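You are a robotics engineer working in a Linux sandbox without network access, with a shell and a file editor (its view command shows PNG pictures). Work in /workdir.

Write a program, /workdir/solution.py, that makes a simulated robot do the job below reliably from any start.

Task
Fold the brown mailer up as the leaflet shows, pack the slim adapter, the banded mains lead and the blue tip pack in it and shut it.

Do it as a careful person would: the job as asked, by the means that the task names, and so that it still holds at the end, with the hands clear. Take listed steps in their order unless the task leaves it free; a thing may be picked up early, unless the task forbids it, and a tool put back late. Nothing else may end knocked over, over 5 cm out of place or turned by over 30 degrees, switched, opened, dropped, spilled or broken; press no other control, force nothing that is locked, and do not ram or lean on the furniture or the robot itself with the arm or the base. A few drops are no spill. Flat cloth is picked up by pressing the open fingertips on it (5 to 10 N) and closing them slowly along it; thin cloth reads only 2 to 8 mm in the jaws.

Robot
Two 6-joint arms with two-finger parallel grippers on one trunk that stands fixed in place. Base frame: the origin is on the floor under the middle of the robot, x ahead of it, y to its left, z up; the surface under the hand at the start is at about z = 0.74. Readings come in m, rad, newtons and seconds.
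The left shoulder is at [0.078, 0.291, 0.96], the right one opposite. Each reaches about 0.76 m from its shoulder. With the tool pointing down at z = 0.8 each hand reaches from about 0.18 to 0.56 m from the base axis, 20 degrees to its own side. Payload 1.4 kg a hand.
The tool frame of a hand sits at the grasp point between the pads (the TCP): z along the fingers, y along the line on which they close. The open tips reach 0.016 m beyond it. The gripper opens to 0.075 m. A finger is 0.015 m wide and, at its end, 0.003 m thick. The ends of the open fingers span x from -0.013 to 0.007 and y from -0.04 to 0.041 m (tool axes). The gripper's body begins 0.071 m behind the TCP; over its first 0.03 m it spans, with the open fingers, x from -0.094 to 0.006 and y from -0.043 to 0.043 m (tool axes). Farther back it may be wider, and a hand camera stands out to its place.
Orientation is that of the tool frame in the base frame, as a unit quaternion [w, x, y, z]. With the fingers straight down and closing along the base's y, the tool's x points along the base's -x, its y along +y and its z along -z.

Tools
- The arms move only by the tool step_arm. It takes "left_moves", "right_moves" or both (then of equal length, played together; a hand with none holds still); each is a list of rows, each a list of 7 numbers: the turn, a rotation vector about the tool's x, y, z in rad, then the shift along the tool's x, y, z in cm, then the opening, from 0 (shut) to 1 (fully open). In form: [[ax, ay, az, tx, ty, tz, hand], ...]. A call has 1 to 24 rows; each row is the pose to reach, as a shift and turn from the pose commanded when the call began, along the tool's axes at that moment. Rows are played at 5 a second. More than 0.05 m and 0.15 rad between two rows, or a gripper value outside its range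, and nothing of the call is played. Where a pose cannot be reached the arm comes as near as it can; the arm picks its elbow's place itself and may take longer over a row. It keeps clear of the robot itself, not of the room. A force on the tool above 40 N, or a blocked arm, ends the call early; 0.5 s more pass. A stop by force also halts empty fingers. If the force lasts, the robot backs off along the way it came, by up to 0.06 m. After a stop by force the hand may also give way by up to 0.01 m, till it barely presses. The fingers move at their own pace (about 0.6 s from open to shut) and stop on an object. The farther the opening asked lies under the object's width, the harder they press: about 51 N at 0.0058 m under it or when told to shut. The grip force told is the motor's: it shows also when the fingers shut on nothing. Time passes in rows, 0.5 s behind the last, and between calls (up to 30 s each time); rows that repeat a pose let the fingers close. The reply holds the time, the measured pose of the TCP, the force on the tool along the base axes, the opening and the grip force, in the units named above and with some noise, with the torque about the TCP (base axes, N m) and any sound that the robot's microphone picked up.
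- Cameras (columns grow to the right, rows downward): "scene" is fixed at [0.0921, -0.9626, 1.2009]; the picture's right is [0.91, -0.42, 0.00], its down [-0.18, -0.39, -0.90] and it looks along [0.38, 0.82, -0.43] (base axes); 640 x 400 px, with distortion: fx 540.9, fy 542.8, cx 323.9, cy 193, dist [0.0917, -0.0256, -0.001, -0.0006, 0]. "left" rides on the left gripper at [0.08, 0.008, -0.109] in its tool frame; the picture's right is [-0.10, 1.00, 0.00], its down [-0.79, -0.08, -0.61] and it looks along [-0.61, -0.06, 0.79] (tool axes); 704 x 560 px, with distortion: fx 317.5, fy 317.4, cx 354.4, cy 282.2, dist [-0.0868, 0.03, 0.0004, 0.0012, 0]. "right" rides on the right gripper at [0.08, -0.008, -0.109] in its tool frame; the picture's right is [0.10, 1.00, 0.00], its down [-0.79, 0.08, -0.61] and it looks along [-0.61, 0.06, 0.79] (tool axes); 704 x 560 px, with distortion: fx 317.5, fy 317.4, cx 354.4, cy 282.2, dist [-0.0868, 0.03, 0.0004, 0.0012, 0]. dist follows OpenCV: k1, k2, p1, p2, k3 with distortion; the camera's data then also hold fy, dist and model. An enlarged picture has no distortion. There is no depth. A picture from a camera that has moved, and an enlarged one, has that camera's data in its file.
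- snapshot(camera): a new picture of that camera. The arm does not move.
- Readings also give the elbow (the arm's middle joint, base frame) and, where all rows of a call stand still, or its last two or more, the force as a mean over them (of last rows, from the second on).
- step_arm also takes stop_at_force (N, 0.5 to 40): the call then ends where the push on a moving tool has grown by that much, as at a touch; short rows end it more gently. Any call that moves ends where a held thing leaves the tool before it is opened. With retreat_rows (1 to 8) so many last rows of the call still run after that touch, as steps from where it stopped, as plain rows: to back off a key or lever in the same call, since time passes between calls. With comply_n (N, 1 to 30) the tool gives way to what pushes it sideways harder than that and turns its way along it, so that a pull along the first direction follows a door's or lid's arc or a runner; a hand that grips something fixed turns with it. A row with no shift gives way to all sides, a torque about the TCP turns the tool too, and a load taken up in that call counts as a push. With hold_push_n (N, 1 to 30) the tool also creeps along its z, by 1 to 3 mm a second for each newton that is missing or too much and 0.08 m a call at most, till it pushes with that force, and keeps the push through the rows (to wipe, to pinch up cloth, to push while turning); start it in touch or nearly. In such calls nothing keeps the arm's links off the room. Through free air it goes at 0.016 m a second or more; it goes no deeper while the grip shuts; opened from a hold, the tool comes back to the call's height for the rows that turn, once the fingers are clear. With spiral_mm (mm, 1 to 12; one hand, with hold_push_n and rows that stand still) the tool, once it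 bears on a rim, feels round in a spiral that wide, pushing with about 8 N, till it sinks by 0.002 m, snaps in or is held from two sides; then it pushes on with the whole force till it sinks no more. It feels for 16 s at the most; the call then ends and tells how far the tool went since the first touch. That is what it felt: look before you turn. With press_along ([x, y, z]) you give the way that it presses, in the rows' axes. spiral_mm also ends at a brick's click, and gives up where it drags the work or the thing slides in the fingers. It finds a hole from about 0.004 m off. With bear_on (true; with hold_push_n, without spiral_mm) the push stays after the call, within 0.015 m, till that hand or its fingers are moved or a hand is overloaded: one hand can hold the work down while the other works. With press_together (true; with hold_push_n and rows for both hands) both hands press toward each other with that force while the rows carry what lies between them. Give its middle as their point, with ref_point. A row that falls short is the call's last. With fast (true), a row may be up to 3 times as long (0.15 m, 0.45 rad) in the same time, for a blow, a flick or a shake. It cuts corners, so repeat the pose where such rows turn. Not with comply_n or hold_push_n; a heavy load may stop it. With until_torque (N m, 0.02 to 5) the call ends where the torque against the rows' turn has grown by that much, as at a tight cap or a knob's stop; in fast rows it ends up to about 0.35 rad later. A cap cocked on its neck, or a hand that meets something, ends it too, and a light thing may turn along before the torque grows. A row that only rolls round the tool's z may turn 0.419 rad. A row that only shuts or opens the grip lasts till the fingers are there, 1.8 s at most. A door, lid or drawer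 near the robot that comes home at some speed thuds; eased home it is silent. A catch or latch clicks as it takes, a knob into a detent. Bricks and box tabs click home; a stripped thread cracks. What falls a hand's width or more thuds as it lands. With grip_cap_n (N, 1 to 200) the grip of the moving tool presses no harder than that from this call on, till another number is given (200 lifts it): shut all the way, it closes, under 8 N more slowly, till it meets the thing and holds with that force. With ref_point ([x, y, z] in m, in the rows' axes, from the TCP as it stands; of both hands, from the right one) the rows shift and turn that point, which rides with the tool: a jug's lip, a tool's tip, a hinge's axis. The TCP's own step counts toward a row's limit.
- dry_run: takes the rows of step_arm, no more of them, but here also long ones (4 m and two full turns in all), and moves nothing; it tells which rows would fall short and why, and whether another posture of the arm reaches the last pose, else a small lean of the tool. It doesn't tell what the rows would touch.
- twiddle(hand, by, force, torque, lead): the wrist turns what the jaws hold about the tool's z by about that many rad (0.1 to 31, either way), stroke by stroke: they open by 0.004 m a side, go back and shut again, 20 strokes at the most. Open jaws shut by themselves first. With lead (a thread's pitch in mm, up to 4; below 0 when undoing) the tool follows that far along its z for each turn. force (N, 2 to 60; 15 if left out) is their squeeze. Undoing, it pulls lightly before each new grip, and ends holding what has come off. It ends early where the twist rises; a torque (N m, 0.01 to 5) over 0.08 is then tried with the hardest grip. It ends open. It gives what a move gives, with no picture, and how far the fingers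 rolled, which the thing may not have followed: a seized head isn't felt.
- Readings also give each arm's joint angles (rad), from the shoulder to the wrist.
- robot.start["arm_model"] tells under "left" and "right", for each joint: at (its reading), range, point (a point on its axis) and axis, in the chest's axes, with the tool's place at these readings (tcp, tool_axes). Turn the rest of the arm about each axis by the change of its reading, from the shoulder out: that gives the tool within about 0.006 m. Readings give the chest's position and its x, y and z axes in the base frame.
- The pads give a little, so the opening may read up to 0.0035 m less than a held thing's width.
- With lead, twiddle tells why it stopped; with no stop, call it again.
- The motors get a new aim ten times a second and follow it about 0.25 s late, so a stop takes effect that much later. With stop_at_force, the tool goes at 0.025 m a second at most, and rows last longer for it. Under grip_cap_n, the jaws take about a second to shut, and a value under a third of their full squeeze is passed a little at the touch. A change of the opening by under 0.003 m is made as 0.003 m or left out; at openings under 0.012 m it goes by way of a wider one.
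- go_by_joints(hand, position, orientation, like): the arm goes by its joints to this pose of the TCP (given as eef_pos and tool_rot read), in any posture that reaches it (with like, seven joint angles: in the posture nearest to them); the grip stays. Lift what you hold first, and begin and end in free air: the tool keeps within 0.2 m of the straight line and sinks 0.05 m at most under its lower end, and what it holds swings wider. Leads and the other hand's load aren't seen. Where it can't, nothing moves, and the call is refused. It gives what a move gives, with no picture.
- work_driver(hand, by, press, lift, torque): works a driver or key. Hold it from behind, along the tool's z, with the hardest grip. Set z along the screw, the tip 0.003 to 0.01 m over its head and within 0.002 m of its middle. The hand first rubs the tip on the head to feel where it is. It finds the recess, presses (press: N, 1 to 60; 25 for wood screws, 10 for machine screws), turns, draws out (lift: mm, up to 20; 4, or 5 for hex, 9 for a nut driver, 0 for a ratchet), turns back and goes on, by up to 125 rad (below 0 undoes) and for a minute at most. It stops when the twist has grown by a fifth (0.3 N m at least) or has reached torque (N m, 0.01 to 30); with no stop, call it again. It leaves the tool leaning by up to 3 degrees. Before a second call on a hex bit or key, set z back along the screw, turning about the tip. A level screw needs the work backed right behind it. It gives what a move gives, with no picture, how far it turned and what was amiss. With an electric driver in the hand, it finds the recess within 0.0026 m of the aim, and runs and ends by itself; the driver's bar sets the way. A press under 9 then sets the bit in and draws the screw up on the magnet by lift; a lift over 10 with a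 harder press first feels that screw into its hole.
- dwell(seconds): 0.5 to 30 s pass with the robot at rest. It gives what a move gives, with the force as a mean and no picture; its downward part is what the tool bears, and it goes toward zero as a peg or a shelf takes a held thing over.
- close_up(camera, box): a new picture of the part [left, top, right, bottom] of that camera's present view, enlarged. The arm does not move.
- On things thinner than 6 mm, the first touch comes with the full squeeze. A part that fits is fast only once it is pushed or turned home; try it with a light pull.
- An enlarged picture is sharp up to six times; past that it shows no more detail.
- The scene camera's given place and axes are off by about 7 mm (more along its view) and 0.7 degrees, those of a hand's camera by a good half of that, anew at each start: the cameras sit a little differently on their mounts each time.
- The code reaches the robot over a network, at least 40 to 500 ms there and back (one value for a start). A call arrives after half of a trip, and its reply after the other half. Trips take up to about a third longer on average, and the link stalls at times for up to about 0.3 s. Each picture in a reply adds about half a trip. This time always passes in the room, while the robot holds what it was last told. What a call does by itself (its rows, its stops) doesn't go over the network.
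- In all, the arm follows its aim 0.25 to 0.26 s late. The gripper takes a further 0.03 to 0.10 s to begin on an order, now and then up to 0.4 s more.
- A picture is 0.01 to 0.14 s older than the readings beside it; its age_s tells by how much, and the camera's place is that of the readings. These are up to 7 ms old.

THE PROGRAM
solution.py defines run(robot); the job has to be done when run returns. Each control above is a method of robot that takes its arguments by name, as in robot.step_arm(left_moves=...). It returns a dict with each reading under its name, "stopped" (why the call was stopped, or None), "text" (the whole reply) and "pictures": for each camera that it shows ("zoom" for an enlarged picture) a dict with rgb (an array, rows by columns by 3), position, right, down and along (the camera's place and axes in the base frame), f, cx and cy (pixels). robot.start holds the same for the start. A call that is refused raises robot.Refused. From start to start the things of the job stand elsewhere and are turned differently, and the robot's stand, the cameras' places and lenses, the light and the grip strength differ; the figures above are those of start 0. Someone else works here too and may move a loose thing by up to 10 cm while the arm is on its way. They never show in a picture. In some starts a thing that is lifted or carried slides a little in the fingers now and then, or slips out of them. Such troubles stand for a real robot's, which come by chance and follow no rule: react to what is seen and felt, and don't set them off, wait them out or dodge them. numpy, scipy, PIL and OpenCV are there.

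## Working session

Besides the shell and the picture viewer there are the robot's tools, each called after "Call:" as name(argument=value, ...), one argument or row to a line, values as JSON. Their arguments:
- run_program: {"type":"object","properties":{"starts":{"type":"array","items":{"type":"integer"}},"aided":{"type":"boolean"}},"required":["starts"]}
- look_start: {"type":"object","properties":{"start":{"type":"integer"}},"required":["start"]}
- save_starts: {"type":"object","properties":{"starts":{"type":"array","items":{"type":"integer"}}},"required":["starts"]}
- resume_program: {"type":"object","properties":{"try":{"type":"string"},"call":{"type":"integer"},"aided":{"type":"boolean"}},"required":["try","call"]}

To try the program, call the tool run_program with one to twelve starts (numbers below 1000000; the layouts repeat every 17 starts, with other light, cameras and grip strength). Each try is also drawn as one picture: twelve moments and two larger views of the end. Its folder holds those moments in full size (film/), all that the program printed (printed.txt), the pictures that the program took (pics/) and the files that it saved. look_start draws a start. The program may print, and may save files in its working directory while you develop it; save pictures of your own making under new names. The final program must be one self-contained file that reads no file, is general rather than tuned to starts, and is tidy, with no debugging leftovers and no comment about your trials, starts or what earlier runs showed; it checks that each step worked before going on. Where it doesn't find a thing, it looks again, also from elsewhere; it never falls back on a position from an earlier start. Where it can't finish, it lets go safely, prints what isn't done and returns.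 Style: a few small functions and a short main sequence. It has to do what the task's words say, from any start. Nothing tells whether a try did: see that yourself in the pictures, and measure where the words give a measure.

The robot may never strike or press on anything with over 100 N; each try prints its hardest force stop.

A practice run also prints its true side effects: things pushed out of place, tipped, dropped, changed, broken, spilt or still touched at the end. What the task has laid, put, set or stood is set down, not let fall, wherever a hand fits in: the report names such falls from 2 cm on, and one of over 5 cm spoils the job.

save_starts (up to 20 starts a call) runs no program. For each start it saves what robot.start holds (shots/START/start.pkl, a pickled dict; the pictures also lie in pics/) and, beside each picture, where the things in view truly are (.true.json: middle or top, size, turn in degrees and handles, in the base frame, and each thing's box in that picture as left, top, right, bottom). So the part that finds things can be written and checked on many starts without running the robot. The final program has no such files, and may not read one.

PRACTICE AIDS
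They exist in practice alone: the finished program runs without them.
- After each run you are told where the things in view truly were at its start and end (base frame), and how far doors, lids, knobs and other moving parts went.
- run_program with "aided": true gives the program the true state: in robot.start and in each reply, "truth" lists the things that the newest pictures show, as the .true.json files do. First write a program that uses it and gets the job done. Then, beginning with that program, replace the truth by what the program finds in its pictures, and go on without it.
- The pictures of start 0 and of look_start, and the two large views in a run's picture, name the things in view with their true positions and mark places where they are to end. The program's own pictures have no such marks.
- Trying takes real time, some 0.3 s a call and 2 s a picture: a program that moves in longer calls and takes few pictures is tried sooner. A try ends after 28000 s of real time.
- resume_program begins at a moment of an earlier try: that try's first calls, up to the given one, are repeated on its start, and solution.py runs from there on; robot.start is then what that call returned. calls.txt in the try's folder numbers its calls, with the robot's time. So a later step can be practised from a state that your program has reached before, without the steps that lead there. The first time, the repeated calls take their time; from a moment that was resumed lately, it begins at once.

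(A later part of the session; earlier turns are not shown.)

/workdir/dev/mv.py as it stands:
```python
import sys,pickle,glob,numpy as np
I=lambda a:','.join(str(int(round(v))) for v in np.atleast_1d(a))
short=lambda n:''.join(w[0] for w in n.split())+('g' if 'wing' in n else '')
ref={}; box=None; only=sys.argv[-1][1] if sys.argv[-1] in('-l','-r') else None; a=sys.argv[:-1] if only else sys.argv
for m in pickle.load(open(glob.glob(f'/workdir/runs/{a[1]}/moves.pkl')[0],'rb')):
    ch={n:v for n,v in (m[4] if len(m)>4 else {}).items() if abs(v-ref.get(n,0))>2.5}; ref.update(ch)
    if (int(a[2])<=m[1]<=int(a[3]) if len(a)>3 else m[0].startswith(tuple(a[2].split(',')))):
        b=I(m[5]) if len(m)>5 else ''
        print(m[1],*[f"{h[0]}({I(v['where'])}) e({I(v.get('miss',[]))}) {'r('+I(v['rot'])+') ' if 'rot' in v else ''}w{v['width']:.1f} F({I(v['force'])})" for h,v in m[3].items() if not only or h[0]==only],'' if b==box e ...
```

Call:
run_program(
  starts=[1,2,4,6,9,10],
  aided=true,
)

```text
start 1: the program ran to its end; ended at 233 s after 129 calls; force stops 0; side effects: none; picture: runs/095_start1/film.png
truly, at the start (base frame, m): brown mailer middle [0.286, -0.053, 0.741], turned -58.0 degrees; slim adapter middle [0.378, 0.418, 0.753], turned -177.0 degrees; brown mailer inside top [0.29, -0.05, 0.743], turned -58.0 degrees; banded mains lead middle [0.322, 0.277, 0.749], turned -10.0 degrees; blue tip pack middle [0.323, -0.346, 0.749], turned -148.0 degrees; brown mailer left lid wing middle [0.389, 0.151, 0.741], turned to 0.0 degrees (shut 90.0, open 0.0); brown mailer left back ear middle [0.3, 0.108, 0.741], turned to 0.0 degrees (shut 90.0, open 0.0); brown mailer front wall middle [0.204, -0.105, 0.741], turned to 0.0 degrees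 (shut 90.0, open 0.0); brown mailer back wall middle [0.37, 0.0, 0.741], turned to -0.0 degrees (shut 90.0, open 0.0); brown mailer left inner wall middle [0.174, 0.127, 0.741], turned to 0.0 degrees (shut 90.0, open 0.0); brown mailer left outer wall middle [0.213, 0.064, 0.741], turned to 0.0 degrees (shut 90.0, open 0.0); brown mailer left wall top middle [0.194, 0.096, 0.741], turned to 0.0 degrees (shut 90.0, open 0.0); brown mailer right outer wall middle [0.359, -0.169, 0.741], turned to 0.0 degrees (shut 90.0, open 0.0); brown mailer left front ear middle [0.136, 0.005, 0.741], turned to -0.0 degrees (shut 90.0, open 0.0); brown mailer right front ear middle [0.273, -0.213, 0.741], turned to -0.0 degrees (shut 90.0, open 0.0); brown mailer right back ear middle [0.437, -0.11, 0.741], turned to 0.0 degrees (shut 90.0, open 0.0)
truly, at the end (base frame, m): brown mailer middle [0.286, -0.053, 0.741], turned -58.0 degrees; slim adapter middle [0.308, 0.465, 0.753], turned -91.0 degrees; brown mailer inside top [0.29, -0.05, 0.743], turned -58.0 degrees; banded mains lead middle [0.322, 0.277, 0.749], turned -10.0 degrees; blue tip pack middle [0.323, -0.346, 0.749], turned -148.0 degrees; brown mailer right outer wall middle [0.359, -0.169, 0.741], turned to 0.0 degrees (shut 90.0, open 0.0); brown mailer back wall middle [0.37, 0.0, 0.741], turned to -0.0 degrees (shut 90.0, open 0.0); brown mailer right back ear middle [0.437, -0.11, 0.741], turned to 0.0 degrees (shut 90.0, open 0.0); brown mailer right wall top middle [0.379, -0.201, 0.741], turned to 0.0 degrees (shut 90.0, open 0.0); brown mailer front wall middle [0.204, -0.105, 0.741], turned to 0.0 degrees (shut 90.0, open 0.0); brown mailer right front ear middle [0.273, -0.213, 0.741], turned to -0.0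 degrees (shut 90.0, open 0.0); brown mailer left lid wing middle [0.389, 0.151, 0.741], turned to 0.0 degrees (shut 90.0, open 0.0); brown mailer right inner wall middle [0.399, -0.232, 0.741], turned to 0.0 degrees (shut 90.0, open 0.0); brown mailer left back ear middle [0.3, 0.108, 0.741], turned to 0.0 degrees (shut 90.0, open 0.0); brown mailer lid middle [0.451, 0.051, 0.741], turned to -0.0 degrees (shut 90.0, open 0.0); brown mailer right lid wing middle [0.514, -0.048, 0.741], turned to 0.0 degrees (shut 90.0, open 0.0)
truly, parts that move: brown mailer left lid wing turns from 90 (shut) to 0 (open) degrees: 0 at the start, 0 to 0 on the way, 0 at the end; brown mailer left back ear turns from 90 (shut) to 0 (open) degrees: 0 at the start, 0 to 0 on the way, 0 at the end; brown mailer front wall turns from 90 (shut) to 0 (open) degrees: 0 at the start, 0 to 0 on the way, 0 at the end; brown mailer back wall turns from 90 (shut) to 0 (open) degrees: -0 at the start, -0 to -0 on the way, -0 at the end; brown mailer left inner wall turns from 90 (shut) to 0 (open) degrees: 0 at the start, 0 to 0 on the way, 0 at the end; brown mailer left outer wall turns from 90 (shut) to 0 (open) degrees: 0 at the start, 0 to 0 on the way, 0 at the end; brown mailer left wall top turns from 90 (shut) to 0 (open) degrees: 0 at the start, 0 to 0 on the way, 0 at the end; brown mailer right outer wall turns from 90 (shut) to 0 (open) degrees: 0 at the start, 0 to 0 on the way, 0 at the end
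cal 0.9 | set adapter 27 0,-25,15,0 ok off -4,1,-180 tilt0 | set adapter 41 0,-25,15,0 ok off 0,1,179 tilt0 | set adapter 55 0,-25,15,0 ok off 1,0,-180 tilt0 | set adapter 69 0,-25,15,0 ok off 1,2,-180 tilt0 | set adapter 83 0,-25,15,0 ok off -1,1,-180 tilt0 | set adapter 97 0,-25,15,0 ok off 0,3,-180 tilt0 | set adapter 111 0,-25,15,0 ok off 1,1,-180 tilt0 | set adapter 125 0,-25,15,0 ok off 0,5,179 tilt0
Stopped because could not park the slim adapter. The mailer is not folded, not packed, not shut.
t 232 calls 129 real 205

start 2: the program ran to its end; ended at 932 s after 530 calls; force stops 1, the hardest at 40 N; side effects: none; picture: runs/095_start2/film.png
truly, at the start (base frame, m): brown mailer middle [0.336, -0.009, 0.741], turned -95.0 degrees; slim adapter middle [0.247, 0.276, 0.753], turned 60.0 degrees; brown mailer inside top [0.339, -0.01, 0.743], turned -95.0 degrees; banded mains lead middle [0.398, 0.32, 0.749], turned 82.0 degrees; blue tip pack middle [0.345, -0.441, 0.749], turned 60.0 degrees; brown mailer right outer wall middle [0.324, -0.146, 0.741], turned to 0.0 degrees (shut 90.0, open 0.0); brown mailer right wall top middle [0.32, -0.184, 0.741], turned to 0.0 degrees (shut 90.0, open 0.0); brown mailer right front ear middle [0.228, -0.129, 0.741], turned to -0.0 degrees (shut 90.0, open 0.0); brown mailer right inner wall middle [0.317, -0.22, 0.741], turned to 0.0 degrees (shut 90.0, open 0.0); brown mailer right back ear middle [0.421, -0.146, 0.741], turned to 0.0 degrees (shut 90.0, open 0.0); brown mailer left outer wall middle [0.347, 0.128, 0.741], turned to 0.0 degrees (shut 90.0, open 0.0); brown mailer left front ear middle [0.25, 0.127, 0.741], turned to -0.0 degrees (shut 90.0, open 0.0); brown mailer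 left wall top middle [0.351, 0.165, 0.741], turned to 0.0 degrees (shut 90.0, open 0.0); brown mailer left inner wall middle [0.354, 0.201, 0.741], turned to 0.0 degrees (shut 90.0, open 0.0); brown mailer front wall middle [0.238, -0.001, 0.741], turned to 0.0 degrees (shut 90.0, open 0.0); brown mailer back wall middle [0.433, -0.018, 0.741], turned to -0.0 degrees (shut 90.0, open 0.0)
truly, at the end (base frame, m): brown mailer middle [0.434, -0.003, 0.741], turned -144.0 degrees; slim adapter middle [0.466, 0.033, 0.756], turned -54.0 degrees; brown mailer inside top [0.436, -0.006, 0.743], turned -144.0 degrees; banded mains lead middle [0.428, 0.0, 0.752], turned -49.0 degrees; blue tip pack middle [0.376, -0.023, 0.752], turned -52.0 degrees; brown mailer right lid wing middle [0.364, -0.06, 0.847], turned to 94.1 degrees (shut 90.0, open 0.0); brown mailer right wall top middle [0.352, -0.061, 0.81], turned to 82.1 degrees (shut 90.0, open 0.0); brown mailer tuck flap middle [0.417, 0.02, 0.935], turned to 7.8 degrees (shut 90.0, open 0.0); brown mailer lid middle [0.449, -0.025, 0.861], turned to 33.3 degrees (shut 90.0, open 0.0); brown mailer right outer wall middle [0.349, -0.063, 0.776], turned to 89.6 degrees (shut 90.0, open 0.0); brown mailer right inner wall middle [0.355, -0.059, 0.777], turned to 97.2 degrees (shut 90.0, open 0.0); brown mailer back wall middle [0.47, -0.054, 0.776], turned to 91.1 degrees (shut 90.0, open 0.0); brown mailer front wall middle [0.396, 0.05, 0.775], turned to 89.7 degrees (shut 90.0, open 0.0); brown mailer left inner wall middle [0.512, 0.053, 0.777], turned to 95.9 degrees (shut 90.0, open 0.0); brown mailer left outer wall middle [0.518, 0.058, 0.776], turned to 89.6 degrees (shut 90.0, open 0.0); tape measure middle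 [0.395, 0.525, 0.773], turned -20.0 degrees
truly, parts that move: brown mailer right outer wall turns from 90 (shut) to 0 (open) degrees: 0 at the start, -0.1 to 90.4 on the way, 89.6 at the end; brown mailer right wall top turns from 90 (shut) to 0 (open) degrees: 0 at the start, -1.5 to 98.7 on the way, 82.1 at the end; brown mailer right front ear turns from 90 (shut) to 0 (open) degrees: -0 at the start, -66 to 161.7 on the way, 89.6 at the end; brown mailer right inner wall turns from 90 (shut) to 0 (open) degrees: 0 at the start, -1.2 to 110.3 on the way, 97.2 at the end; brown mailer right back ear turns from 90 (shut) to 0 (open) degrees: 0 at the start, 0 to 172 on the way, 89.6 at the end; brown mailer left outer wall turns from 90 (shut) to 0 (open) degrees: 0 at the start, -0.2 to 90.4 on the way, 89.6 at the end; brown mailer left front ear turns from 90 (shut) to 0 (open) degrees: -0 at the start, -66 to 163.2 on the way, 89.6 at the end; brown mailer left wall top turns from 90 (shut) to 0 (open) degrees: 0 at the start, -0.8 to 99.1 on the way, 83.5 at the end
cal 0.5 | set adapter 27 0,0,-5,0 ok off -1,-4,-1 tilt0 | set lead 41 0,-25,15,0 ok off -3,-8,-5 tilt0 | drag -98,17,6 | cal 0.7
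station 365,80 at 367,69,-91 gauge 5,-7,-1 [8, 10]
2 riw12 | 3 rbe4 | 3#1 rbe12 | 4 liw18 | 5 lbe12 | 6 f11 | 7 f44 | 7#1 f86 !rfe-35 !lfe-35 | 8 f76 rfe87 !f82 !lfe-35 | 9 lfe86 | 10 f86 | 11 rbe91 | 12 lbe92 | 13 b88 ERR -5,4,0 | 302 click, click | 13 row90 rwt66 riw98 moved 0,-1,-3 !rwt80 | 14 b89 !rwt81 | 344 click, click | 14 low90 lwt64 liw98 moved 3,7,0 !rwt81 !lwt82 | set adapter 368 0,-25,15,0 ok off 2,-2,-1 tilt0 | 15  !rwt81 !lwt82 | set lead 387 0,-25,15,0 NO off -4,3,3 tilt0 | 16  !rwt81 !lwt82 | STOP 405 6 (right hand): the force on the tool passed its limit 
pack: stopped in row 6 (right hand): the force on the tool passed its limit at 40 N (the readings are from after the stop); the commanded pose is now the measured one
set pack 423 0,0,15,0 ok off 2,-1,0 tilt0 | 17  !rwt81 !lwt82 | 18 rwg59 lwg52 !rwt81 !lwt82 !lwg57 | 19 rwg93 lwg94 !rwt82 !lwt82 | 20 t35 !rwt82 !lwt82 | 21 l10 t48 moved 108,8,-60 !rwt82 !lwt82
lower_lid: a place is out of the left hand's reach
21#1 l26 t0 moved -23,19,2 !rwt82 !lwt83
lower_lid: a place is out of the left hand's reach
21#2 l15 t5 moved -62,-24,2 !t-2 !rwt82 !lwt83
lower_lid: a place is out of the left hand's reach
21#3 l20 t38 !l31 !t8 !rwt82 !lwt84
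lower_lid: a place is out of the left hand's reach
21#4 l20 t42 !l33 !t8 !rwt82 !lwt84
Stopped because the lid would not fold. The mailer is not shut.
t 932 calls 530 real 906

start 4: the program ran to its end; ended at 886 s after 573 calls; force stops 0; side effects: none; picture: runs/095_start4/film.png
truly, at the start (base frame, m): brown mailer middle [0.407, -0.023, 0.741], turned -67.0 degrees; slim adapter middle [0.328, 0.297, 0.753], turned 65.0 degrees; brown mailer inside top [0.411, -0.021, 0.743], turned -67.0 degrees; banded mains lead middle [0.544, 0.308, 0.749], turned -49.0 degrees; blue tip pack middle [0.474, -0.341, 0.749], turned -38.0 degrees; brown mailer left inner wall middle [0.325, 0.173, 0.741], turned to 0.0 degrees (shut 90.0, open 0.0); brown mailer front wall middle [0.317, -0.06, 0.741], turned to 0.0 degrees (shut 90.0, open 0.0); brown mailer left wall top middle [0.339, 0.139, 0.741], turned to 0.0 degrees (shut 90.0, open 0.0); brown mailer left outer wall middle [0.354, 0.104, 0.741], turned to 0.0 degrees (shut 90.0, open 0.0); brown mailer right front ear middle [0.367, -0.179, 0.741], turned to -0.0 degrees (shut 90.0, open 0.0); brown mailer left back ear middle [0.446, 0.134, 0.741], turned to 0.0 degrees (shut 90.0, open 0.0); brown mailer right outer wall middle [0.46, -0.149, 0.741], turned to 0.0 degrees (shut 90.0, open 0.0); brown mailer left front ear middle [0.268, 0.059, 0.741], turned to -0.0 degrees (shut 90.0, open 0.0); brown mailer right wall top middle [0.474, -0.184, 0.741], turned to 0.0 degrees (shut 90.0, open 0.0); brown mailer left lid wing middle [0.542, 0.161, 0.741], turned to 0.0 degrees (shut 90.0, open 0.0); brown mailer right inner wall middle [0.489, -0.218, 0.741], turned to 0.0 degrees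 (shut 90.0, open 0.0)
truly, at the end (base frame, m): brown mailer middle [0.326, -0.005, 0.741], turned -86.0 degrees; slim adapter middle [0.332, 0.05, 0.756], turned 4.0 degrees; brown mailer inside top [0.33, -0.004, 0.743], turned -86.0 degrees; banded mains lead middle [0.332, -0.006, 0.752], turned 8.0 degrees; blue tip pack middle [0.324, -0.054, 0.752], turned 7.0 degrees; brown mailer right lid wing middle [0.372, -0.093, 0.873], turned to 92.2 degrees (shut 90.0, open 0.0); brown mailer left lid wing middle [0.36, 0.089, 0.873], turned to 92.6 degrees (shut 90.0, open 0.0); brown mailer right wall top middle [0.333, -0.104, 0.81], turned to 81.7 degrees (shut 90.0, open 0.0); brown mailer tuck flap middle [0.38, -0.001, 0.962], turned to 25.8 degrees (shut 90.0, open 0.0); brown mailer left wall top middle [0.319, 0.095, 0.81], turned to 82.7 degrees (shut 90.0, open 0.0); brown mailer right outer wall middle [0.333, -0.108, 0.776], turned to 89.6 degrees (shut 90.0, open 0.0); brown mailer right inner wall middle [0.332, -0.101, 0.777], turned to 97.6 degrees (shut 90.0, open 0.0); brown mailer right front ear middle [0.297, -0.107, 0.774], turned to 89.6 degrees (shut 90.0, open 0.0); brown mailer lid middle [0.391, 0.0, 0.872], turned to -1.2 degrees (shut 90.0, open 0.0); brown mailer right back ear middle [0.368, -0.102, 0.774], turned to 89.6 degrees (shut 90.0, open 0.0); brown mailer left outer wall middle [0.318, 0.099, 0.776], turned to 89.6 degrees (shut 90.0, open 0.0)
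truly, parts that move: brown mailer left inner wall turns from 90 (shut) to 0 (open) degrees: 0 at the start, 0 to 103.2 on the way, 96.6 at the end; brown mailer front wall turns from 90 (shut) to 0 (open) degrees: 0 at the start, 0 to 160.9 on the way, 89.6 at the end; brown mailer left wall top turns from 90 (shut) to 0 (open) degrees: 0 at the start, -1.3 to 99.6 on the way, 82.7 at the end; brown mailer left outer wall turns from 90 (shut) to 0 (open) degrees: 0 at the start, -0.1 to 90.4 on the way, 89.6 at the end; brown mailer right front ear turns from 90 (shut) to 0 (open) degrees: -0 at the start, -76.4 to 160.6 on the way, 89.6 at the end; brown mailer left back ear turns from 90 (shut) to 0 (open) degrees: 0 at the start, 0 to 172 on the way, 89.6 at the end; brown mailer right outer wall turns from 90 (shut) to 0 (open) degrees: 0 at the start, -0.1 to 90.4 on the way, 89.6 at the end; brown mailer left front ear turns from 90 (shut) to 0 (open) degrees: -0 at the start, -76.4 to 164.9 on the way, 89.6 at the end
cal 0.5 | set adapter 27 0,-25,15,0 ok off 3,-4,-1 tilt0 | set pack 41 0,0,15,0 ok off 3,2,1 tilt0 | drag -50,-10,-22 | cal 0.7 | drag -9,-10,-6 | cal 0.6
station 380,20 at 385,16,-87 gauge 2,1,0 [8, 10, 10]
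2 riw16 | 3 rbe10 | 4 liw16 | 5 lbe12 | 6 f12 | 7 f41 | 7#1 f85 !rfe-36 !lfe-36 | 8 f81 rfe84 !lfe-35 | 9 f75 lfe86 | 10 f86 | 11 rbe90 | 12 lbe91 | 13 b89 | STOP 312 2 (right hand): the held thing left the tool; the comma | 317 click, click | 13 row90 rwt67 riw98 moved 3,0,-2 !rwt80 | 14 b90 !rwt80 | 361 click, click | 14 low90 lwt64 liw98 !rwt81 !lwt81 | set adapter 385 0,-25,15,0 ok off 4,0,0 tilt0 | 15  !rwt81 !lwt81 | set lead 403 0,-25,15,0 NO off 3,5,3 tilt0 | 16  !rwt81 !lwt81 | set pack 435 0,0,15,0 ok off -2,0,0 tilt0 | 17  !rwt81 !lwt81 | 18 rwg60 lwg54 !rwt81 !lwt81 | 19 rwg95 lwg94 !rwt81 !lwt82 | 20 t38 !rwt81 !lwt82 | 21 l-1 t26 moved -12,-8,1 !rwt82 !lwt82 | 21#1 l-1 moved 3,-9,0 !rwt82 !lwt82 | 21#2 l-1 moved 3,-8,0 !rwt82 !lwt83 | 21#3 l-1 moved 6,-8,0 !rwt82 !lwt83 | 21#4 l-0 moved 5,-8,0 !rwt82 !lwt83
Stopped because the lid would not fold. The mailer is not shut.
t 886 calls 573 real 918

start 6: the program ran to its end; ended at 293 s after 149 calls; force stops 0; side effects: none; picture: runs/095_start6/film.png
truly, at the start (base frame, m): brown mailer middle [0.293, 0.021, 0.741], turned -98.0 degrees; slim adapter middle [0.328, 0.338, 0.753], turned -179.0 degrees; brown mailer inside top [0.297, 0.02, 0.743], turned -98.0 degrees; banded mains lead middle [0.469, 0.285, 0.749], turned -68.0 degrees; blue tip pack middle [0.294, -0.35, 0.749], turned -120.0 degrees; brown mailer right outer wall middle [0.274, -0.115, 0.741], turned to 0.0 degrees (shut 90.0, open 0.0); brown mailer right front ear middle [0.18, -0.093, 0.741], turned to -0.0 degrees (shut 90.0, open 0.0); brown mailer right wall top middle [0.269, -0.152, 0.741], turned to 0.0 degrees (shut 90.0, open 0.0); brown mailer front wall middle [0.197, 0.035, 0.741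], turned to 0.0 degrees (shut 90.0, open 0.0); brown mailer right back ear middle [0.371, -0.12, 0.741], turned to 0.0 degrees (shut 90.0, open 0.0); brown mailer right inner wall middle [0.264, -0.189, 0.741], turned to 0.0 degrees (shut 90.0, open 0.0); brown mailer back wall middle [0.391, 0.007, 0.741], turned to -0.0 degrees (shut 90.0, open 0.0); brown mailer left outer wall middle [0.313, 0.157, 0.741], turned to 0.0 degrees (shut 90.0, open 0.0); brown mailer left wall top middle [0.318, 0.194, 0.741], turned to 0.0 degrees (shut 90.0, open 0.0); brown mailer left front ear middle [0.216, 0.162, 0.741], turned to -0.0 degrees (shut 90.0, open 0.0); brown mailer left inner wall middle [0.323, 0.23, 0.741], turned to 0.0 degrees (shut 90.0, open 0.0)
truly, at the end (base frame, m): brown mailer middle [0.293, 0.021, 0.741], turned -98.0 degrees; slim adapter middle [0.319, 0.473, 0.753], turned 125.0 degrees; brown mailer inside top [0.297, 0.02, 0.743], turned -98.0 degrees; banded mains lead middle [0.469, 0.285, 0.749], turned -68.0 degrees; blue tip pack middle [0.294, -0.35, 0.749], turned -120.0 degrees; brown mailer right back ear middle [0.371, -0.12, 0.741], turned to 0.0 degrees (shut 90.0, open 0.0); brown mailer right outer wall middle [0.274, -0.115, 0.741], turned to 0.0 degrees (shut 90.0, open 0.0); brown mailer right wall top middle [0.269, -0.152, 0.741], turned to 0.0 degrees (shut 90.0, open 0.0); brown mailer right inner wall middle [0.264, -0.189, 0.741], turned to 0.0 degrees (shut 90.0, open 0.0); brown mailer left inner wall middle [0.323, 0.23, 0.741], turned to 0.0 degrees (shut 90.0, open 0.0); brown mailer left wall top middle [0.318, 0.194, 0.741], turned to 0.0 degrees (shut 90.0, open 0.0); brown mailer left outer wall middle [0.313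, 0.157, 0.741], turned to 0.0 degrees (shut 90.0, open 0.0); brown mailer left back ear middle [0.407, 0.135, 0.741], turned to 0.0 degrees (shut 90.0, open 0.0); brown mailer right lid wing middle [0.47, -0.123, 0.741], turned to 0.0 degrees (shut 90.0, open 0.0); brown mailer right front ear middle [0.18, -0.093, 0.741], turned to -0.0 degrees (shut 90.0, open 0.0); brown mailer left front ear middle [0.216, 0.162, 0.741], turned to -0.0 degrees (shut 90.0, open 0.0)
truly, parts that move: brown mailer right outer wall turns from 90 (shut) to 0 (open) degrees: 0 at the start, 0 to 0 on the way, 0 at the end; brown mailer right front ear turns from 90 (shut) to 0 (open) degrees: -0 at the start, -0 to -0 on the way, -0 at the end; brown mailer right wall top turns from 90 (shut) to 0 (open) degrees: 0 at the start, 0 to 0 on the way, 0 at the end; brown mailer front wall turns from 90 (shut) to 0 (open) degrees: 0 at the start, 0 to 0 on the way, 0 at the end; brown mailer right back ear turns from 90 (shut) to 0 (open) degrees: 0 at the start, 0 to 0 on the way, 0 at the end; brown mailer right inner wall turns from 90 (shut) to 0 (open) degrees: 0 at the start, 0 to 0 on the way, 0 at the end; brown mailer back wall turns from 90 (shut) to 0 (open) degrees: -0 at the start, -0 to -0 on the way, -0 at the end; brown mailer left outer wall turns from 90 (shut) to 0 (open) degrees: 0 at the start, 0 to 0 on the way, 0 at the end
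cal 0.3 | set adapter 27 0,25,15,0 ok off 4,-4,-178 tilt0
  SHORT 1.square 37 
park: the left arm fell short
set adapter 42 180,-25,15,0 ok off 5,-6,-178 tilt0 | set adapter 59 0,-25,15,0 ok off 3,-8,-179 tilt0
  SHORT 1.square 69 
park: the left arm fell short
set adapter 74 180,-25,15,0 ok off 2,-3,-179 tilt0
  SHORT 1.square 87 
park: the left arm fell short
set adapter 92 180,-25,15,0 ok off 5,-5,-179 tilt0 | set adapter 109 0,-25,15,0 ok off 0,-5,-180 tilt0
  SHORT 1.square 119 
park: the left arm fell short
set adapter 124 180,-25,15,0 ok off 0,-3,-179 tilt0
  SHORT 1.square 137 
park: the left arm fell short
set adapter 142 180,-25,15,0 ok off 1,-5,-178 tilt0
Stopped because could not park the slim adapter. The mailer is not folded, not packed, not shut.
t 293 calls 149 real 255

start 9: the program ran to its end; ended at 743 s after 459 calls; force stops 0; side effects: none; picture: runs/095_start9/film.png
truly, at the start (base frame, m): brown mailer middle [0.352, -0.076, 0.741], turned -104.0 degrees; slim adapter middle [0.37, 0.348, 0.753], turned -65.0 degrees; brown mailer inside top [0.356, -0.077, 0.743], turned -104.0 degrees; banded mains lead middle [0.645, 0.092, 0.749], turned 14.0 degrees; blue tip pack middle [0.432, -0.449, 0.749], turned -12.0 degrees; brown mailer right outer wall middle [0.319, -0.21, 0.741], turned to 0.0 degrees (shut 90.0, open 0.0); brown mailer right back ear middle [0.415, -0.225, 0.741], turned to 0.0 degrees (shut 90.0, open 0.0); brown mailer right wall top middle [0.31, -0.246, 0.741], turned to 0.0 degrees (shut 90.0, open 0.0); brown mailer back wall middle [0.447, -0.1, 0.741], turned to -0.0 degrees (shut 90.0, open 0.0); brown mailer right inner wall middle [0.301, -0.282, 0.741], turned to 0.0 degrees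 (shut 90.0, open 0.0); brown mailer right front ear middle [0.227, -0.178, 0.741], turned to -0.0 degrees (shut 90.0, open 0.0); brown mailer front wall middle [0.257, -0.053, 0.741], turned to 0.0 degrees (shut 90.0, open 0.0); brown mailer right lid wing middle [0.514, -0.237, 0.741], turned to 0.0 degrees (shut 90.0, open 0.0); brown mailer left front ear middle [0.289, 0.072, 0.741], turned to -0.0 degrees (shut 90.0, open 0.0); brown mailer lid middle [0.541, -0.123, 0.741], turned to -0.0 degrees (shut 90.0, open 0.0); brown mailer left outer wall middle [0.385, 0.057, 0.741], turned to 0.0 degrees (shut 90.0, open 0.0)
truly, at the end (base frame, m): brown mailer middle [0.377, -0.007, 0.741], turned -93.0 degrees; slim adapter middle [0.388, 0.037, 0.756], turned -4.0 degrees; brown mailer inside top [0.381, -0.007, 0.743], turned -93.0 degrees; banded mains lead middle [0.53, 0.374, 0.749], turned -57.0 degrees; blue tip pack middle [0.432, -0.449, 0.749], turned -12.0 degrees; brown mailer right lid wing middle [0.437, -0.129, 0.873], turned to -1.3 degrees (shut 90.0, open 0.0); brown mailer left lid wing middle [0.45, 0.106, 0.873], turned to 0.2 degrees (shut 90.0, open 0.0); brown mailer right wall top middle [0.371, -0.107, 0.81], turned to 81.0 degrees (shut 90.0, open 0.0); brown mailer left wall top middle [0.384, 0.093, 0.81], turned to 81.6 degrees (shut 90.0, open 0.0); brown mailer right outer wall middle [0.371, -0.111, 0.776], turned to 89.7 degrees (shut 90.0, open 0.0); brown mailer right front ear middle [0.336, -0.105, 0.775], turned to 89.6 degrees (shut 90.0, open 0.0); brown mailer right inner wall middle [0.372, -0.103, 0.777], turned to 98.4 degrees (shut 90.0, open 0.0); brown mailer left outer wall middle [0.384, 0.096, 0.776], turned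 to 89.6 degrees (shut 90.0, open 0.0); brown mailer tuck flap middle [0.446, -0.011, 0.965], turned to -0.5 degrees (shut 90.0, open 0.0); brown mailer left inner wall middle [0.383, 0.089, 0.777], turned to 97.7 degrees (shut 90.0, open 0.0); brown mailer left back ear middle [0.419, 0.091, 0.774], turned to 89.6 degrees (shut 90.0, open 0.0)
truly, parts that move: brown mailer right outer wall turns from 90 (shut) to 0 (open) degrees: 0 at the start, -0.1 to 90.4 on the way, 89.7 at the end; brown mailer right back ear turns from 90 (shut) to 0 (open) degrees: 0 at the start, 0 to 172 on the way, 89.6 at the end; brown mailer right wall top turns from 90 (shut) to 0 (open) degrees: 0 at the start, -1.2 to 97.1 on the way, 81 at the end; brown mailer back wall turns from 90 (shut) to 0 (open) degrees: -0 at the start, -0.1 to 91.1 on the way, 89.8 at the end; brown mailer right inner wall turns from 90 (shut) to 0 (open) degrees: 0 at the start, 0 to 108.5 on the way, 98.4 at the end; brown mailer right front ear turns from 90 (shut) to 0 (open) degrees: -0 at the start, -77.3 to 162.4 on the way, 89.6 at the end; brown mailer front wall turns from 90 (shut) to 0 (open) degrees: 0 at the start, 0 to 161.1 on the way, 89.2 at the end; brown mailer right lid wing turns from 90 (shut) to 0 (open) degrees: 0 at the start, -1.5 to 0.3 on the way, -1.3 at the end
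cal 0.5 | set adapter 27 0,-25,15,0 ok off -4,-4,2 tilt0 | set lead 41 0,-25,45,0 ok off 6,5,3 tilt0 | drag -81,9,14 | cal 0.6
station 385,0 at 387,-8,-92 gauge 5,-1,0 [8, 10]
2 riw14 | 3 rbe10 | 3#1 rbe20 | 4 liw15 | 5 lbe15 | 6 f0 | 6#1 f8 | 7 f45 | 7#1 f86 !rfe-38 !lfe-38 | 8 f81 rfe86 !lfe-38 | 9 f76 lfe86 | 10 f87 | 11 rbe92 | 12 lbe92 | 13 b91 | 313 click, click | 13 row89 rwt67 riw96 !rwt80 | 14 b90 !rwt81 | 355 click, click | 14 low90 lwt74 liw91 moved 1,6,0 !rwt81 !lwt82 !liw98 | set adapter 379 0,-25,15,0 ok off 6,-1,-1 tilt0 | 15  !rwt81 !lwt82 | close_in failed lead 392 538,375,-60>537,377,118 | close_in failed lead 401 537,377,118>537,377,119 | close_in failed lead 410 537,377,119>537,377,118 | close_in failed lead 419 537,377,118>537,377,117 | close_in failed lead 428 537,377,117>537,375,118 | close_in failed lead 437 537,375,118>538,377,118 | close_in failed lead 446 538,377,118>536,376,118 | close_in failed lead 455 536,376,118>537,376,116
Stopped because could not pack the banded mains lead. The mailer is not packed, not shut.
t 742 calls 459 real 771

start 10: the program ran to its end; ended at 539 s after 380 calls; force stops 1, the hardest at 40 N; side effects: packing notes was pushed out of place; picture: runs/095_start10/film.png
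truly, at the start (base frame, m): brown mailer middle [0.269, 0.052, 0.741], turned -103.0 degrees; slim adapter middle [0.318, 0.469, 0.753], turned 101.0 degrees; brown mailer inside top [0.273, 0.051, 0.743], turned -103.0 degrees; banded mains lead middle [0.508, 0.243, 0.749], turned 123.0 degrees; blue tip pack middle [0.32, -0.291, 0.749], turned 89.0 degrees; brown mailer left inner wall middle [0.317, 0.258, 0.741], turned to 0.0 degrees (shut 90.0, open 0.0); brown mailer right outer wall middle [0.238, -0.082, 0.741], turned to 0.0 degrees (shut 90.0, open 0.0); brown mailer left wall top middle [0.309, 0.222, 0.741], turned to 0.0 degrees (shut 90.0, open 0.0); brown mailer right back ear middle [0.334, -0.095, 0.741], turned to 0.0 degrees (shut 90.0, open 0.0); brown mailer right wall top middle [0.23, -0.119, 0.741], turned to 0.0 degrees (shut 90.0, open 0.0); brown mailer left outer wall middle [0.3, 0.186, 0.741], turned to 0.0 degrees (shut 90.0, open 0.0); brown mailer back wall middle [0.365, 0.03, 0.741], turned to -0.0 degrees (shut 90.0, open 0.0); brown mailer right inner wall middle [0.221, -0.154, 0.741], turned to 0.0 degrees (shut 90.0, open 0.0); brown mailer right front ear middle [0.146, -0.052, 0.741], turned to -0.0 degrees (shut 90.0, open 0.0); brown mailer left front ear middle [0.204, 0.199, 0.741], turned to -0.0 degrees (shut 90.0, open 0.0); brown mailer front wall middle [0.174, 0.074, 0.741], turned to 0.0 degrees (shut 90.0, open 0.0)
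truly, at the end (base frame, m): brown mailer middle [0.365, 0.283, 0.742], turned -79.0 degrees; slim adapter middle [0.466, 0.49, 0.753], turned -44.0 degrees; brown mailer inside top [0.369, 0.284, 0.743], turned -79.0 degrees; banded mains lead middle [0.317, 0.545, 0.749], turned -169.0 degrees; blue tip pack middle [0.37, -0.347, 0.749], turned -178.0 degrees; brown mailer front wall middle [0.298, 0.271, 0.775], turned to 83.7 degrees (shut 90.0, open 0.0); brown mailer right inner wall middle [0.404, 0.076, 0.749], turned to 14.0 degrees (shut 90.0, open 0.0); brown mailer right front ear middle [0.31, 0.145, 0.773], turned to -24.7 degrees (shut 90.0, open 0.0); brown mailer left front ear middle [0.259, 0.389, 0.772], turned to -35.5 degrees (shut 90.0, open 0.0); brown mailer right wall top middle [0.397, 0.112, 0.742], turned to -0.3 degrees (shut 90.0, open 0.0); brown mailer right back ear middle [0.478, 0.204, 0.77], turned to 90.9 degrees (shut 90.0, open 0.0); brown mailer right outer wall middle [0.39, 0.148, 0.742], turned to 0.0 degrees (shut 90.0, open 0.0); brown mailer back wall middle [0.461, 0.302, 0.742], turned to 0.0 degrees (shut 90.0, open 0.0); brown mailer left outer wall middle [0.339, 0.419, 0.741], turned to -0.0 degrees (shut 90.0, open 0.0); brown mailer left wall top middle [0.332, 0.455, 0.742], turned to 0.2 degrees (shut 90.0, open 0.0); brown mailer left back ear middle [0.436, 0.427, 0.748], turned to 13.9 degrees (shut 90.0, open 0.0)
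truly, parts that move: brown mailer left inner wall turns from 90 (shut) to 0 (open) degrees: 0 at the start, 0 to 10.9 on the way, 10.9 at the end; brown mailer right outer wall turns from 90 (shut) to 0 (open) degrees: 0 at the start, -0.1 to 0.2 on the way, 0 at the end; brown mailer left wall top turns from 90 (shut) to 0 (open) degrees: 0 at the start, 0 to 0.6 on the way, 0.2 at the end; brown mailer right back ear turns from 90 (shut) to 0 (open) degrees: 0 at the start, -0.1 to 172 on the way, 90.9 at the end; brown mailer right wall top turns from 90 (shut) to 0 (open) degrees: 0 at the start, -0.4 to 4.5 on the way, -0.3 at the end; brown mailer left outer wall turns from 90 (shut) to 0 (open) degrees: 0 at the start, -0.1 to 2.2 on the way, -0 at the end; brown mailer back wall turns from 90 (shut) to 0 (open) degrees: -0 at the start, -0.1 to 0.1 on the way, 0 at the end; brown mailer right inner wall turns from 90 (shut) to 0 (open) degrees: 0 at the start, 0 to 39.5 on the way, 14 at the end
cal 0.5 | close_in failed adapter 21 334,467,101>296,405,92 | set adapter 34 0,-25,15,0 ok off 6,-6,0 tilt0 | STOP 44 1 (left hand): the held thing left the tool; the comman | set lead 46 0,-25,15,0 NO off 169,-265,115 tilt0 | set lead 70 0,-25,15,0 ok off -5,-1,-179 tilt0 | set pack 84 0,0,15,0 ok off -8,2,-179 tilt0 | drag -49,76,14 | cal 0.7
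station 365,80 at 365,83,-93 gauge 12,-2,-1 [8, 10]
2 riw16 | 3 rbe13 | 4 liw12 | 5 lbe14 | 6 f13 | STOP 169 3 (left hand): the force on the tool passed its limit a
raise_front: stopped in row 3 (left hand): the force on the tool passed its limit at 40 N (the readings are from after the stop); the commanded pose is now the measured one
7 f14 | 7#1 f42 | 7#2 f84 !rfe-36 !lfe-36
  SHORT 8.fold_front_ear:r 221 right hand out of reach, approached as far as the arm can: row 13 (row 13: the arm would meet the robot's body; short by 0.004 m and 0.0 rad)
fold_front_ear: the right arm fell short
8 rfe-1 !rfe-36 !lfe-36
  SHORT 8.fold_front_ear:r 231 right hand out of reach, approached as far as the arm can: row 14 (row 14: the arm would meet the robot's body; short by 0.024 m and 0.052 rad)
fold_front_ear: the right arm fell short
8#1 rfe1 !rfe-36 !lfe-36 | 8#2 f81 rfe84 moved -29,28,23 !rfe-25 !lfe-36 | 9 lfe92 !rfe-25 !lfe-36 | 10 f84 moved 2,24,1 !rfe-25 !lfe-36 | 11 rbe11 moved -100,16,-8 !rfe-25 !lfe-36 | 11#1 rbe31 moved -64,2,-5 !rfe-25 !lfe-36 | 11#2 rbe92 !rfe-25 !lfe-36
fold_back_ear: a place is out of the right hand's reach
12 lbe20 !rfe-25 !lfe-36 !lbe14
fold_back_ear: a place is out of the right hand's reach
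12#1 lbe20 !rfe-25 !lfe-36 !lbe14
fold_back_ear: a place is out of the right hand's reach
12#2 lbe18 !rfe-25 !lfe-36 !lbe14
fold_back_ear: a place is out of the right hand's reach
12#3 lbe19 !rfe-25 !lfe-36 !lbe14
fold_back_ear: a place is out of the right hand's reach
12#4 lbe20 !rfe-25 !lfe-36 !lbe14
Stopped because the left back ear would not fold. The mailer is not folded, not packed, not shut.
t 539 calls 380 real 512
```

```bash
cd /workdir/dev; python3 mv.py 095_start4 21. -r | head -16; echo; python3 mv.py 095_start2 21. -r | head -16; echo; python3 mv.py 095_start2 402 409
```

```text
476 r(13,65,242) e(-1,5,7) r(2,0,0) w0.0 F(-3,-4,-1) [-40,26,15] l0 t46
477 r(18,51,234) e(3,4,9) r(1,0,-1) w0.0 F(4,1,3) [-41,26,15] l4 t52
478 r(18,10,212) e(3,-10,-2) r(-2,-1,0) w0.0 F(3,3,1)  l-1 t34
479 r(19,-28,185) e(4,-8,-8) r(-2,-1,0) w0.0 F(4,2,1) [-41,26,16]
480 r(17,-27,156) e(1,-6,-5) r(-2,-1,0) w74.5 F(0,0,3) 
481 [-15,8,7]
482 [-13,-3,4]
483 r(9,-9,148) e(-7,13,4) r(3,1,-1) w74.5 F(0,0,2) [-14,-5,3] t29
484 r(18,5,138) e(1,21,5) r(4,0,-2) w74.5 F(3,3,0) [-14,-8,2] t26
485 r(19,15,129) e(1,23,5) r(5,0,-1) w74.5 F(-4,-3,0) [-14,-9,1] l-4
486 r(21,6,111) e(5,20,2) r(3,0,-2) w74.5 F(4,2,1)  l-1
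487 r(24,0,99) e(6,16,-1) r(3,-1,-2) w74.5 F(3,3,-1) 
488 r(25,-11,85) e(7,9,-3) r(1,-1,-2) w74.5 F(3,2,-1) 
489 r(19,-28,92) e(1,5,1) r(1,0,-1) w74.5 F(2,2,-1) 
490 r(12,-32,167) e(-5,4,5) r(1,1,0) w74.5 F(-1,0,-3) 
491 

466 r(7,62,232) e(-7,1,-3) r(0,1,1) w0.0 F(-4,-5,-4) [-1,0,0]
467 r(14,47,224) e(-1,-1,-1) r(0,0,0) w0.0 F(5,4,1) 
468 r(12,21,212) e(-2,1,-2) r(0,0,0) w0.0 F(5,4,3)  l11
469 r(13,-19,192) e(-2,2,-1) r(0,0,0) w0.0 F(5,5,2)  l29 t39
470 r(15,-29,160) e(-1,-8,-1) r(-2,0,0) w74.9 F(-1,1,4)  l46 t51
471 
472 
473 r(17,-27,146) e(1,-5,1) r(-2,0,0) w74.9 F(-2,-1,5)  t66
474 r(18,-14,135) e(1,2,2) r(0,0,-1) w74.9 F(0,3,3)  l48 t99
475 r(19,1,124) e(2,10,0) r(1,0,-1) w74.9 F(-4,-1,4)  l45 t125
476 r(22,2,110) e(6,17,1) r(3,-1,-2) w74.6 F(2,4,2) [-1,-3,-1] l27 t76
477 r(23,0,102) e(6,16,2) r(3,-1,-1) w74.9 F(1,4,2)  l32 t80
478 r(23,-3,96) e(5,17,8) r(3,-1,-2) w74.9 F(0,1,7)  l37
479 r(19,-22,99) e(1,10,7) r(3,0,-1) w74.9 F(3,4,0) [-2,-19,-1] t76
480 r(14,-32,164) e(-4,4,2) r(1,1,0) w74.9 F(-1,0,-2) [-2,-23,-2] l25 t63
481 

403 r(512,7,38) e(3,0,-8) r(0,1,0) w67.7 F(1,0,2) [0,-2,0]
405 r(512,6,5) e() w67.7 F(-1,1,2) 
406 l(198,-56,202) e(1,0,0) r(0,0,0) w74.9 F(0,-1,0) r(512,6,5) e(0,0,0) r(0,0,0) w67.7 F(-1,1,2) 
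407 l(198,-56,202) e(1,0,0) r(0,0,0) w74.9 F(0,1,-1) r(510,3,6) e(-2,-3,1) r(-1,0,0) w74.2 F(-1,0,4) 
408 r(524,5,128) e(2,4,1) r(1,0,0) w74.6 F(0,-1,-2) 
409 l(197,-56,201) e(0,1,1) r(0,0,0) w74.9 F(2,0,2) r(161,-32,201) e(-1,0,1) r(0,0,1) w74.6 F(-4,-4,-2) 
```

```bash
cd /workdir/dev; python3 mv.py 095_start4 7.,8. | sed -n '19,48p' | cut -c1-170
```

```text
162 l(37,3,17) e(2,-14,-5) r(-2,-1,0) w0.0 F(0,0,1) 
163 l(34,10,5) e(-1,-7,4) r(-1,0,0) w0.0 F(-2,2,6) 
164 l(37,10,2) e(2,-7,1) r(-1,-1,0) w0.0 F(-5,3,27) 
165 r(47,-89,30) e(3,-2,-3) r(-1,-1,0) w75.1 F(0,0,2) 
166 r(45,-64,35) e(0,8,3) r(1,0,0) w75.1 F(-5,-2,1)  f49
167 l(36,9,2) e(1,-8,1) r(-1,-1,0) w0.0 F(-3,3,26) r(38,-47,55) e(-6,16,8) r(3,1,0) w75.1 F(-2,0,-4)  f68
168 l(36,8,2) e(1,-9,1) r(-1,-1,0) w0.0 F(-1,2,27) r(40,-35,59) e(-4,0,-2) r(0,1,0) w75.1 F(-7,-2,-2)  f81
169 l(36,8,2) e(1,-9,1) r(-1,-1,0) w0.0 F(-2,2,26) r(40,-28,59) e(-4,-6,-2) r(-1,0,1) w75.1 F(-9,-2,0)  f89
170 l(36,8,2) e(1,-9,1) r(-1,-1,0) w0.0 F(-1,3,26) r(40,-20,59) e(-3,-5,-1) r(-1,1,0) w75.1 F(-8,-1,1)  f98
171 l(37,6,1) e(2,-11,0) r(-1,-1,0) w0.0 F(1,3,26) r(41,-10,56) e(-3,-2,-1) r(-1,1,0) w75.1 F(-9,-2,1)  f112
172 l(37,6,1) e(2,-11,0) r(-1,-1,0) w0.0 F(0,3,26) r(41,-1,51) e(-3,-2,-1) r(-1,1,0) w75.1 F(-7,-1,3)  f126
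173 l(36,10,2) e(1,-7,1) r(-1,-1,0) w0.0 F(-4,3,27) r(40,8,40) e(-4,-10,2) r(-2,1,0) w75.1 F(-8,-3,12)  f142 rfe-14 lfe-14
174 l(36,10,2) e(1,-7,1) r(-1,-1,0) w0.0 F(-4,3,26) r(40,9,34) e(-3,-14,6) r(-5,2,0) w74.8 F(-5,-3,22)  f148 rfe-31 lfe-31
175 l(36,10,2) e(1,-7,1) r(-1,-1,0) w0.0 F(-4,4,26) r(40,12,25) e(-4,-14,6) r(-5,2,0) w74.8 F(-2,-2,24)  f161 rfe-76 lfe-76
176 r(44,-11,52) e(1,-9,-2) r(-2,0,0) w75.1 F(2,3,-1)  f117 rfe-36 lfe-36
177 l(36,10,2) e(1,-7,1) r(-1,-1,0) w0.0 F(-4,4,26) r(44,-75,119) e(0,3,-1) r(0,0,0) w75.1 F(1,-1,-4)  f85
178 l(35,11,6) e(-1,-6,5) r(-1,0,0) w0.0 F(-3,2,4) 
179 l(31,18,104) e(-4,1,3) r(0,1,0) w0.0 F(0,-1,-3) 
180 l(191,-37,202) e(0,0,3) r(0,0,0) w74.5 F(5,-1,0) r(169,-55,199) e(-2,0,-1) r(0,0,0) w75.1 F(-4,0,-1) 
183 l(42,-58,19) e(3,-7,-2) r(-1,-1,0) w0.0 F(1,0,2) r(142,-119,22) e(3,-7,-2) r(-2,-1,-1) w0.0 F(1,-1,1)  f81
184 l(40,-57,22) e(0,-2,0) r(0,1,0) w0.0 F(3,-2,-1) [-1,-2,0]
185 l(40,-59,5) e(0,-3,4) r(-1,0,0) w0.0 F(-1,3,6) [-1,-3,0]
186 l(42,-59,4) e(2,-3,3) r(-1,0,0) w0.0 F(0,3,22) 
187 r(141,-86,24) e(0,-2,0) r(-1,0,0) w0.0 F(-4,-1,0)  rfe-9
188 r(141,-83,19) e(-1,-6,-2) r(-1,0,0) w29.9 F(-5,-1,1)  f88 rfe12
189 r(132,-76,16) e(2,-8,-3) r(-2,-1,0) w59.8 F(-4,-3,3)  rfe57
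190 r(109,-62,16) e(5,-1,-2) r(-1,-1,-1) w74.8 F(-2,-3,2)  rfe97
191 r(88,-62,17) e(5,1,-1) r(0,-1,-1) w74.8 F(-2,-5,2)  rfe122
192 r(69,-69,18) e(2,4,0) r(0,0,-1) w74.8 F(0,-4,2)  f81 rfe139
193 r(61,-61,28) e(-2,6,2) r(1,0,0) w37.7 F(-3,-2,2)  rfe150
```

```bash
cd /workdir/dev; python3 mv.py 095_start10 164 170; echo;  python3 mv.py 095_start10 218 232 | cut -c1-150; echo; python3 mv.py 095_start10 4.,5.| cut -c1-100; for s in 2 9; do python3 mv.py 095_start$s 3. | head -7; done; python3 mv.py 095_start9 6. | head -7
```

```text
164 l(36,16,6) e(1,-1,5) r(-1,0,0) w0.0 F(0,1,6) [1,-1,0]
165 l(38,16,5) e(3,-1,4) r(0,-1,0) w0.0 F(-1,4,25) 
166 r(48,-105,18) e(5,-4,-3) r(-1,-1,0) w75.0 F(0,0,2) 
167 r(46,-106,9) e(3,-4,10) r(-2,0,0) w74.8 F(-1,-4,12) 
168 r(45,-107,10) e(2,-6,-1) r(-2,0,1) w75.0 F(0,0,-4) 
169 r(49,-92,12) e() w75.0 F(0,1,0) [0,0,0]
170 l(34,17,7) e(0,0,0) r(0,0,0) w0.0 F(-2,0,0) r(48,-93,12) e(0,0,0) r(0,0,0) w75.0 F(0,1,-1) 

218 l(175,-50,202) e(2,1,3) r(0,0,0) w74.4 F(3,-1,1) r(188,-33,199) e(0,2,-1) r(0,0,0) w75.0 F(1,0,-3) [0,1,0]
221 l(38,-52,73) e() w0.0 F(0,0,2) r(140,-117,74) e() w0.0 F(0,0,2) [0,0,0]
222 l(40,-48,73) e(-1,1,53) r(-1,0,0) w0.0 F(-2,0,-1) r(137,-116,75) e(-3,2,1) r(0,1,0) w0.0 F(0,-1,2) 
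223 l(39,-49,73) e(-1,1,53) r(-1,0,0) w19.9 F(-1,0,1) r(136,-115,76) e(-4,2,1) r(0,1,1) w19.9 F(0,0,2) 
224 l(45,-40,130) e(-4,12,54) r(1,0,0) w19.9 F(-1,-1,-2) 
225 r(154,-121,121) e(-4,2,-3) r(0,2,2) w19.9 F(-2,0,-2) 
226 l(172,-44,255) e(-1,8,55) r(0,0,0) w74.8 F(-1,-1,-2) r(184,-34,193) e(-4,3,-7) r(0,1,2) w74.5 F(-4,-2,-2) 
227 l(171,-44,255) e(-1,8,55) r(0,0,0) w74.8 F(0,-1,-3) r(184,-35,193) e(-4,2,-7) r(0,1,1) w74.5 F(-3,-2,-2) 
231 l(41,-56,99) e() w0.0 F(0,0,2) r(140,-118,69) e() w0.0 F(0,0,2) 
232 l(41,-48,99) e(0,1,79) r(-1,0,0) w0.0 F(-3,1,-1) r(139,-116,69) e(-1,1,0) r(0,0,0) w0.0 F(-1,0,2) 

132 l(212,-11,18) e(-1,-11,-2) r(-2,0,0) w74.7 F(0,0,1) [0,-1,0]
133 l(213,-3,5) e(0,-3,7) r(-1,0,0) w74.5 F(-1,-1,9) 
134 l(214,-4,4) e(1,-4,6) r(-1,-1,0) w74.1 F(-4,-6,26) 
135 l(212,-4,4) e(0,-4,5) r(-1,0,0) w68.7 F(-1,1,22) [-2,-2,0]
136 l(195,-2,21) e(-5,-2,1) r(-1,0,1) w49.6 F(-3,-1,17) [-3,-2,0] liw11
137 l(204,-1,32) e(4,-1,12) r(-1,-4,1) w74.4 F(-4,1,6) [-4,-2,0]
138 l(213,2,70) e(5,2,1) r(0,-1,-1) w74.7 F(3,0,0) [-3,-2,0]
139 l(174,-48,200) e(-1,4,0) r(1,0,0) w74.7 F(-1,0,-3) r(185,-39,203) e(2,1,3) r(1,0,0) w74.8 F(1,0,
142 l(131,80,14) e(2,-10,-6) r(-2,0,0) w74.7 F(0,0,0) [1,-1,0]
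143 l(129,87,6) e(1,-3,8) r(-1,-1,0) w74.5 F(-2,0,10) 
144 l(131,85,6) e(2,-5,8) r(-1,-1,0) w74.5 F(-5,0,27) 
145 l(130,85,6) e(2,-5,7) r(-1,0,0) w72.1 F(-6,1,23) [0,-1,0]
146 l(119,86,25) e(2,-4,7) r(0,-1,0) w58.8 F(-5,2,20) [1,-1,0] lbe39
147 l(125,88,31) e(7,-2,14) r(0,-4,0) w74.2 F(-2,1,8)  lbe14
148 l(129,89,70) e(5,-1,0) r(0,-1,-1) w74.8 F(5,-2,-1) 
149 l(174,-49,201) e(2,4,1) r(1,0,0) w74.8 F(-1,-1,-2) r(190,-36,205) e(2,1,5) r(1,0,0) w74.8 F(1,1,
79 r(132,85,18) e(3,-6,-2) r(-1,-1,0) w74.6 F(1,0,0) [1,-1,0]
80 r(129,89,5) e(1,-1,7) r(0,-1,0) w74.6 F(-2,0,8) 
81 r(132,85,0) e(3,-5,2) r(0,-2,0) w74.6 F(0,1,21) 
82 r(128,85,2) e(0,-5,3) r(-1,0,0) w69.0 F(-2,-2,19) 
83 r(110,87,11) e(-8,-3,-7) r(0,1,0) w28.1 F(-2,-1,14) [3,-1,0] rbe5
84 r(128,90,30) e(11,0,12) r(1,-5,1) w74.6 F(-3,-2,7) [4,-1,0]
85 r(127,92,70) e(3,2,0) r(0,-1,-1) w74.9 F(5,4,-2) 
79 r(130,85,17) e(0,-5,-3) r(-1,-1,0) w75.0 F(0,0,1) [1,-1,0]
80 r(128,88,6) e(0,-2,8) r(0,-1,0) w75.0 F(-1,0,9) 
81 r(130,87,4) e(2,-3,6) r(0,-1,0) w75.0 F(-2,0,22) 
82 r(130,86,4) e(2,-4,5) r(-1,-1,0) w66.8 F(-5,-2,20) [2,-1,0]
83 r(121,87,22) e(4,-3,4) r(-1,-2,0) w55.3 F(-3,-2,17) [-1,-1,0] rbe38
84 r(128,89,30) e(10,-1,12) r(0,-4,0) w74.6 F(-4,-4,5)  rbe8
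85 r(131,91,70) e(7,0,0) r(0,-1,-1) w75.0 F(3,2,-1) [-2,-2,0]
119 r(66,-105,20) e(7,-4,0) r(-1,-1,0) w74.8 F(1,0,2) [2,-1,0]
120 r(61,-100,4) e(1,0,6) r(0,-1,0) w74.6 F(-1,0,5) 
121 r(62,-100,2) e(2,0,4) r(0,-1,0) w74.5 F(-3,0,23) 
122 r(63,-100,2) e(2,1,4) r(1,-1,1) w73.1 F(-8,0,21) 
123 r(60,-69,7) e(0,21,-11) r(4,1,1) w10.9 F(-2,-2,16) [1,-3,0]
124 r(59,-96,29) e(-1,-6,11) r(-4,1,-1) w74.6 F(-1,-1,6) [1,-4,0]
125 r(60,-97,69) e(1,-2,-1) r(-1,0,0) w75.0 F(4,3,-1) 
```

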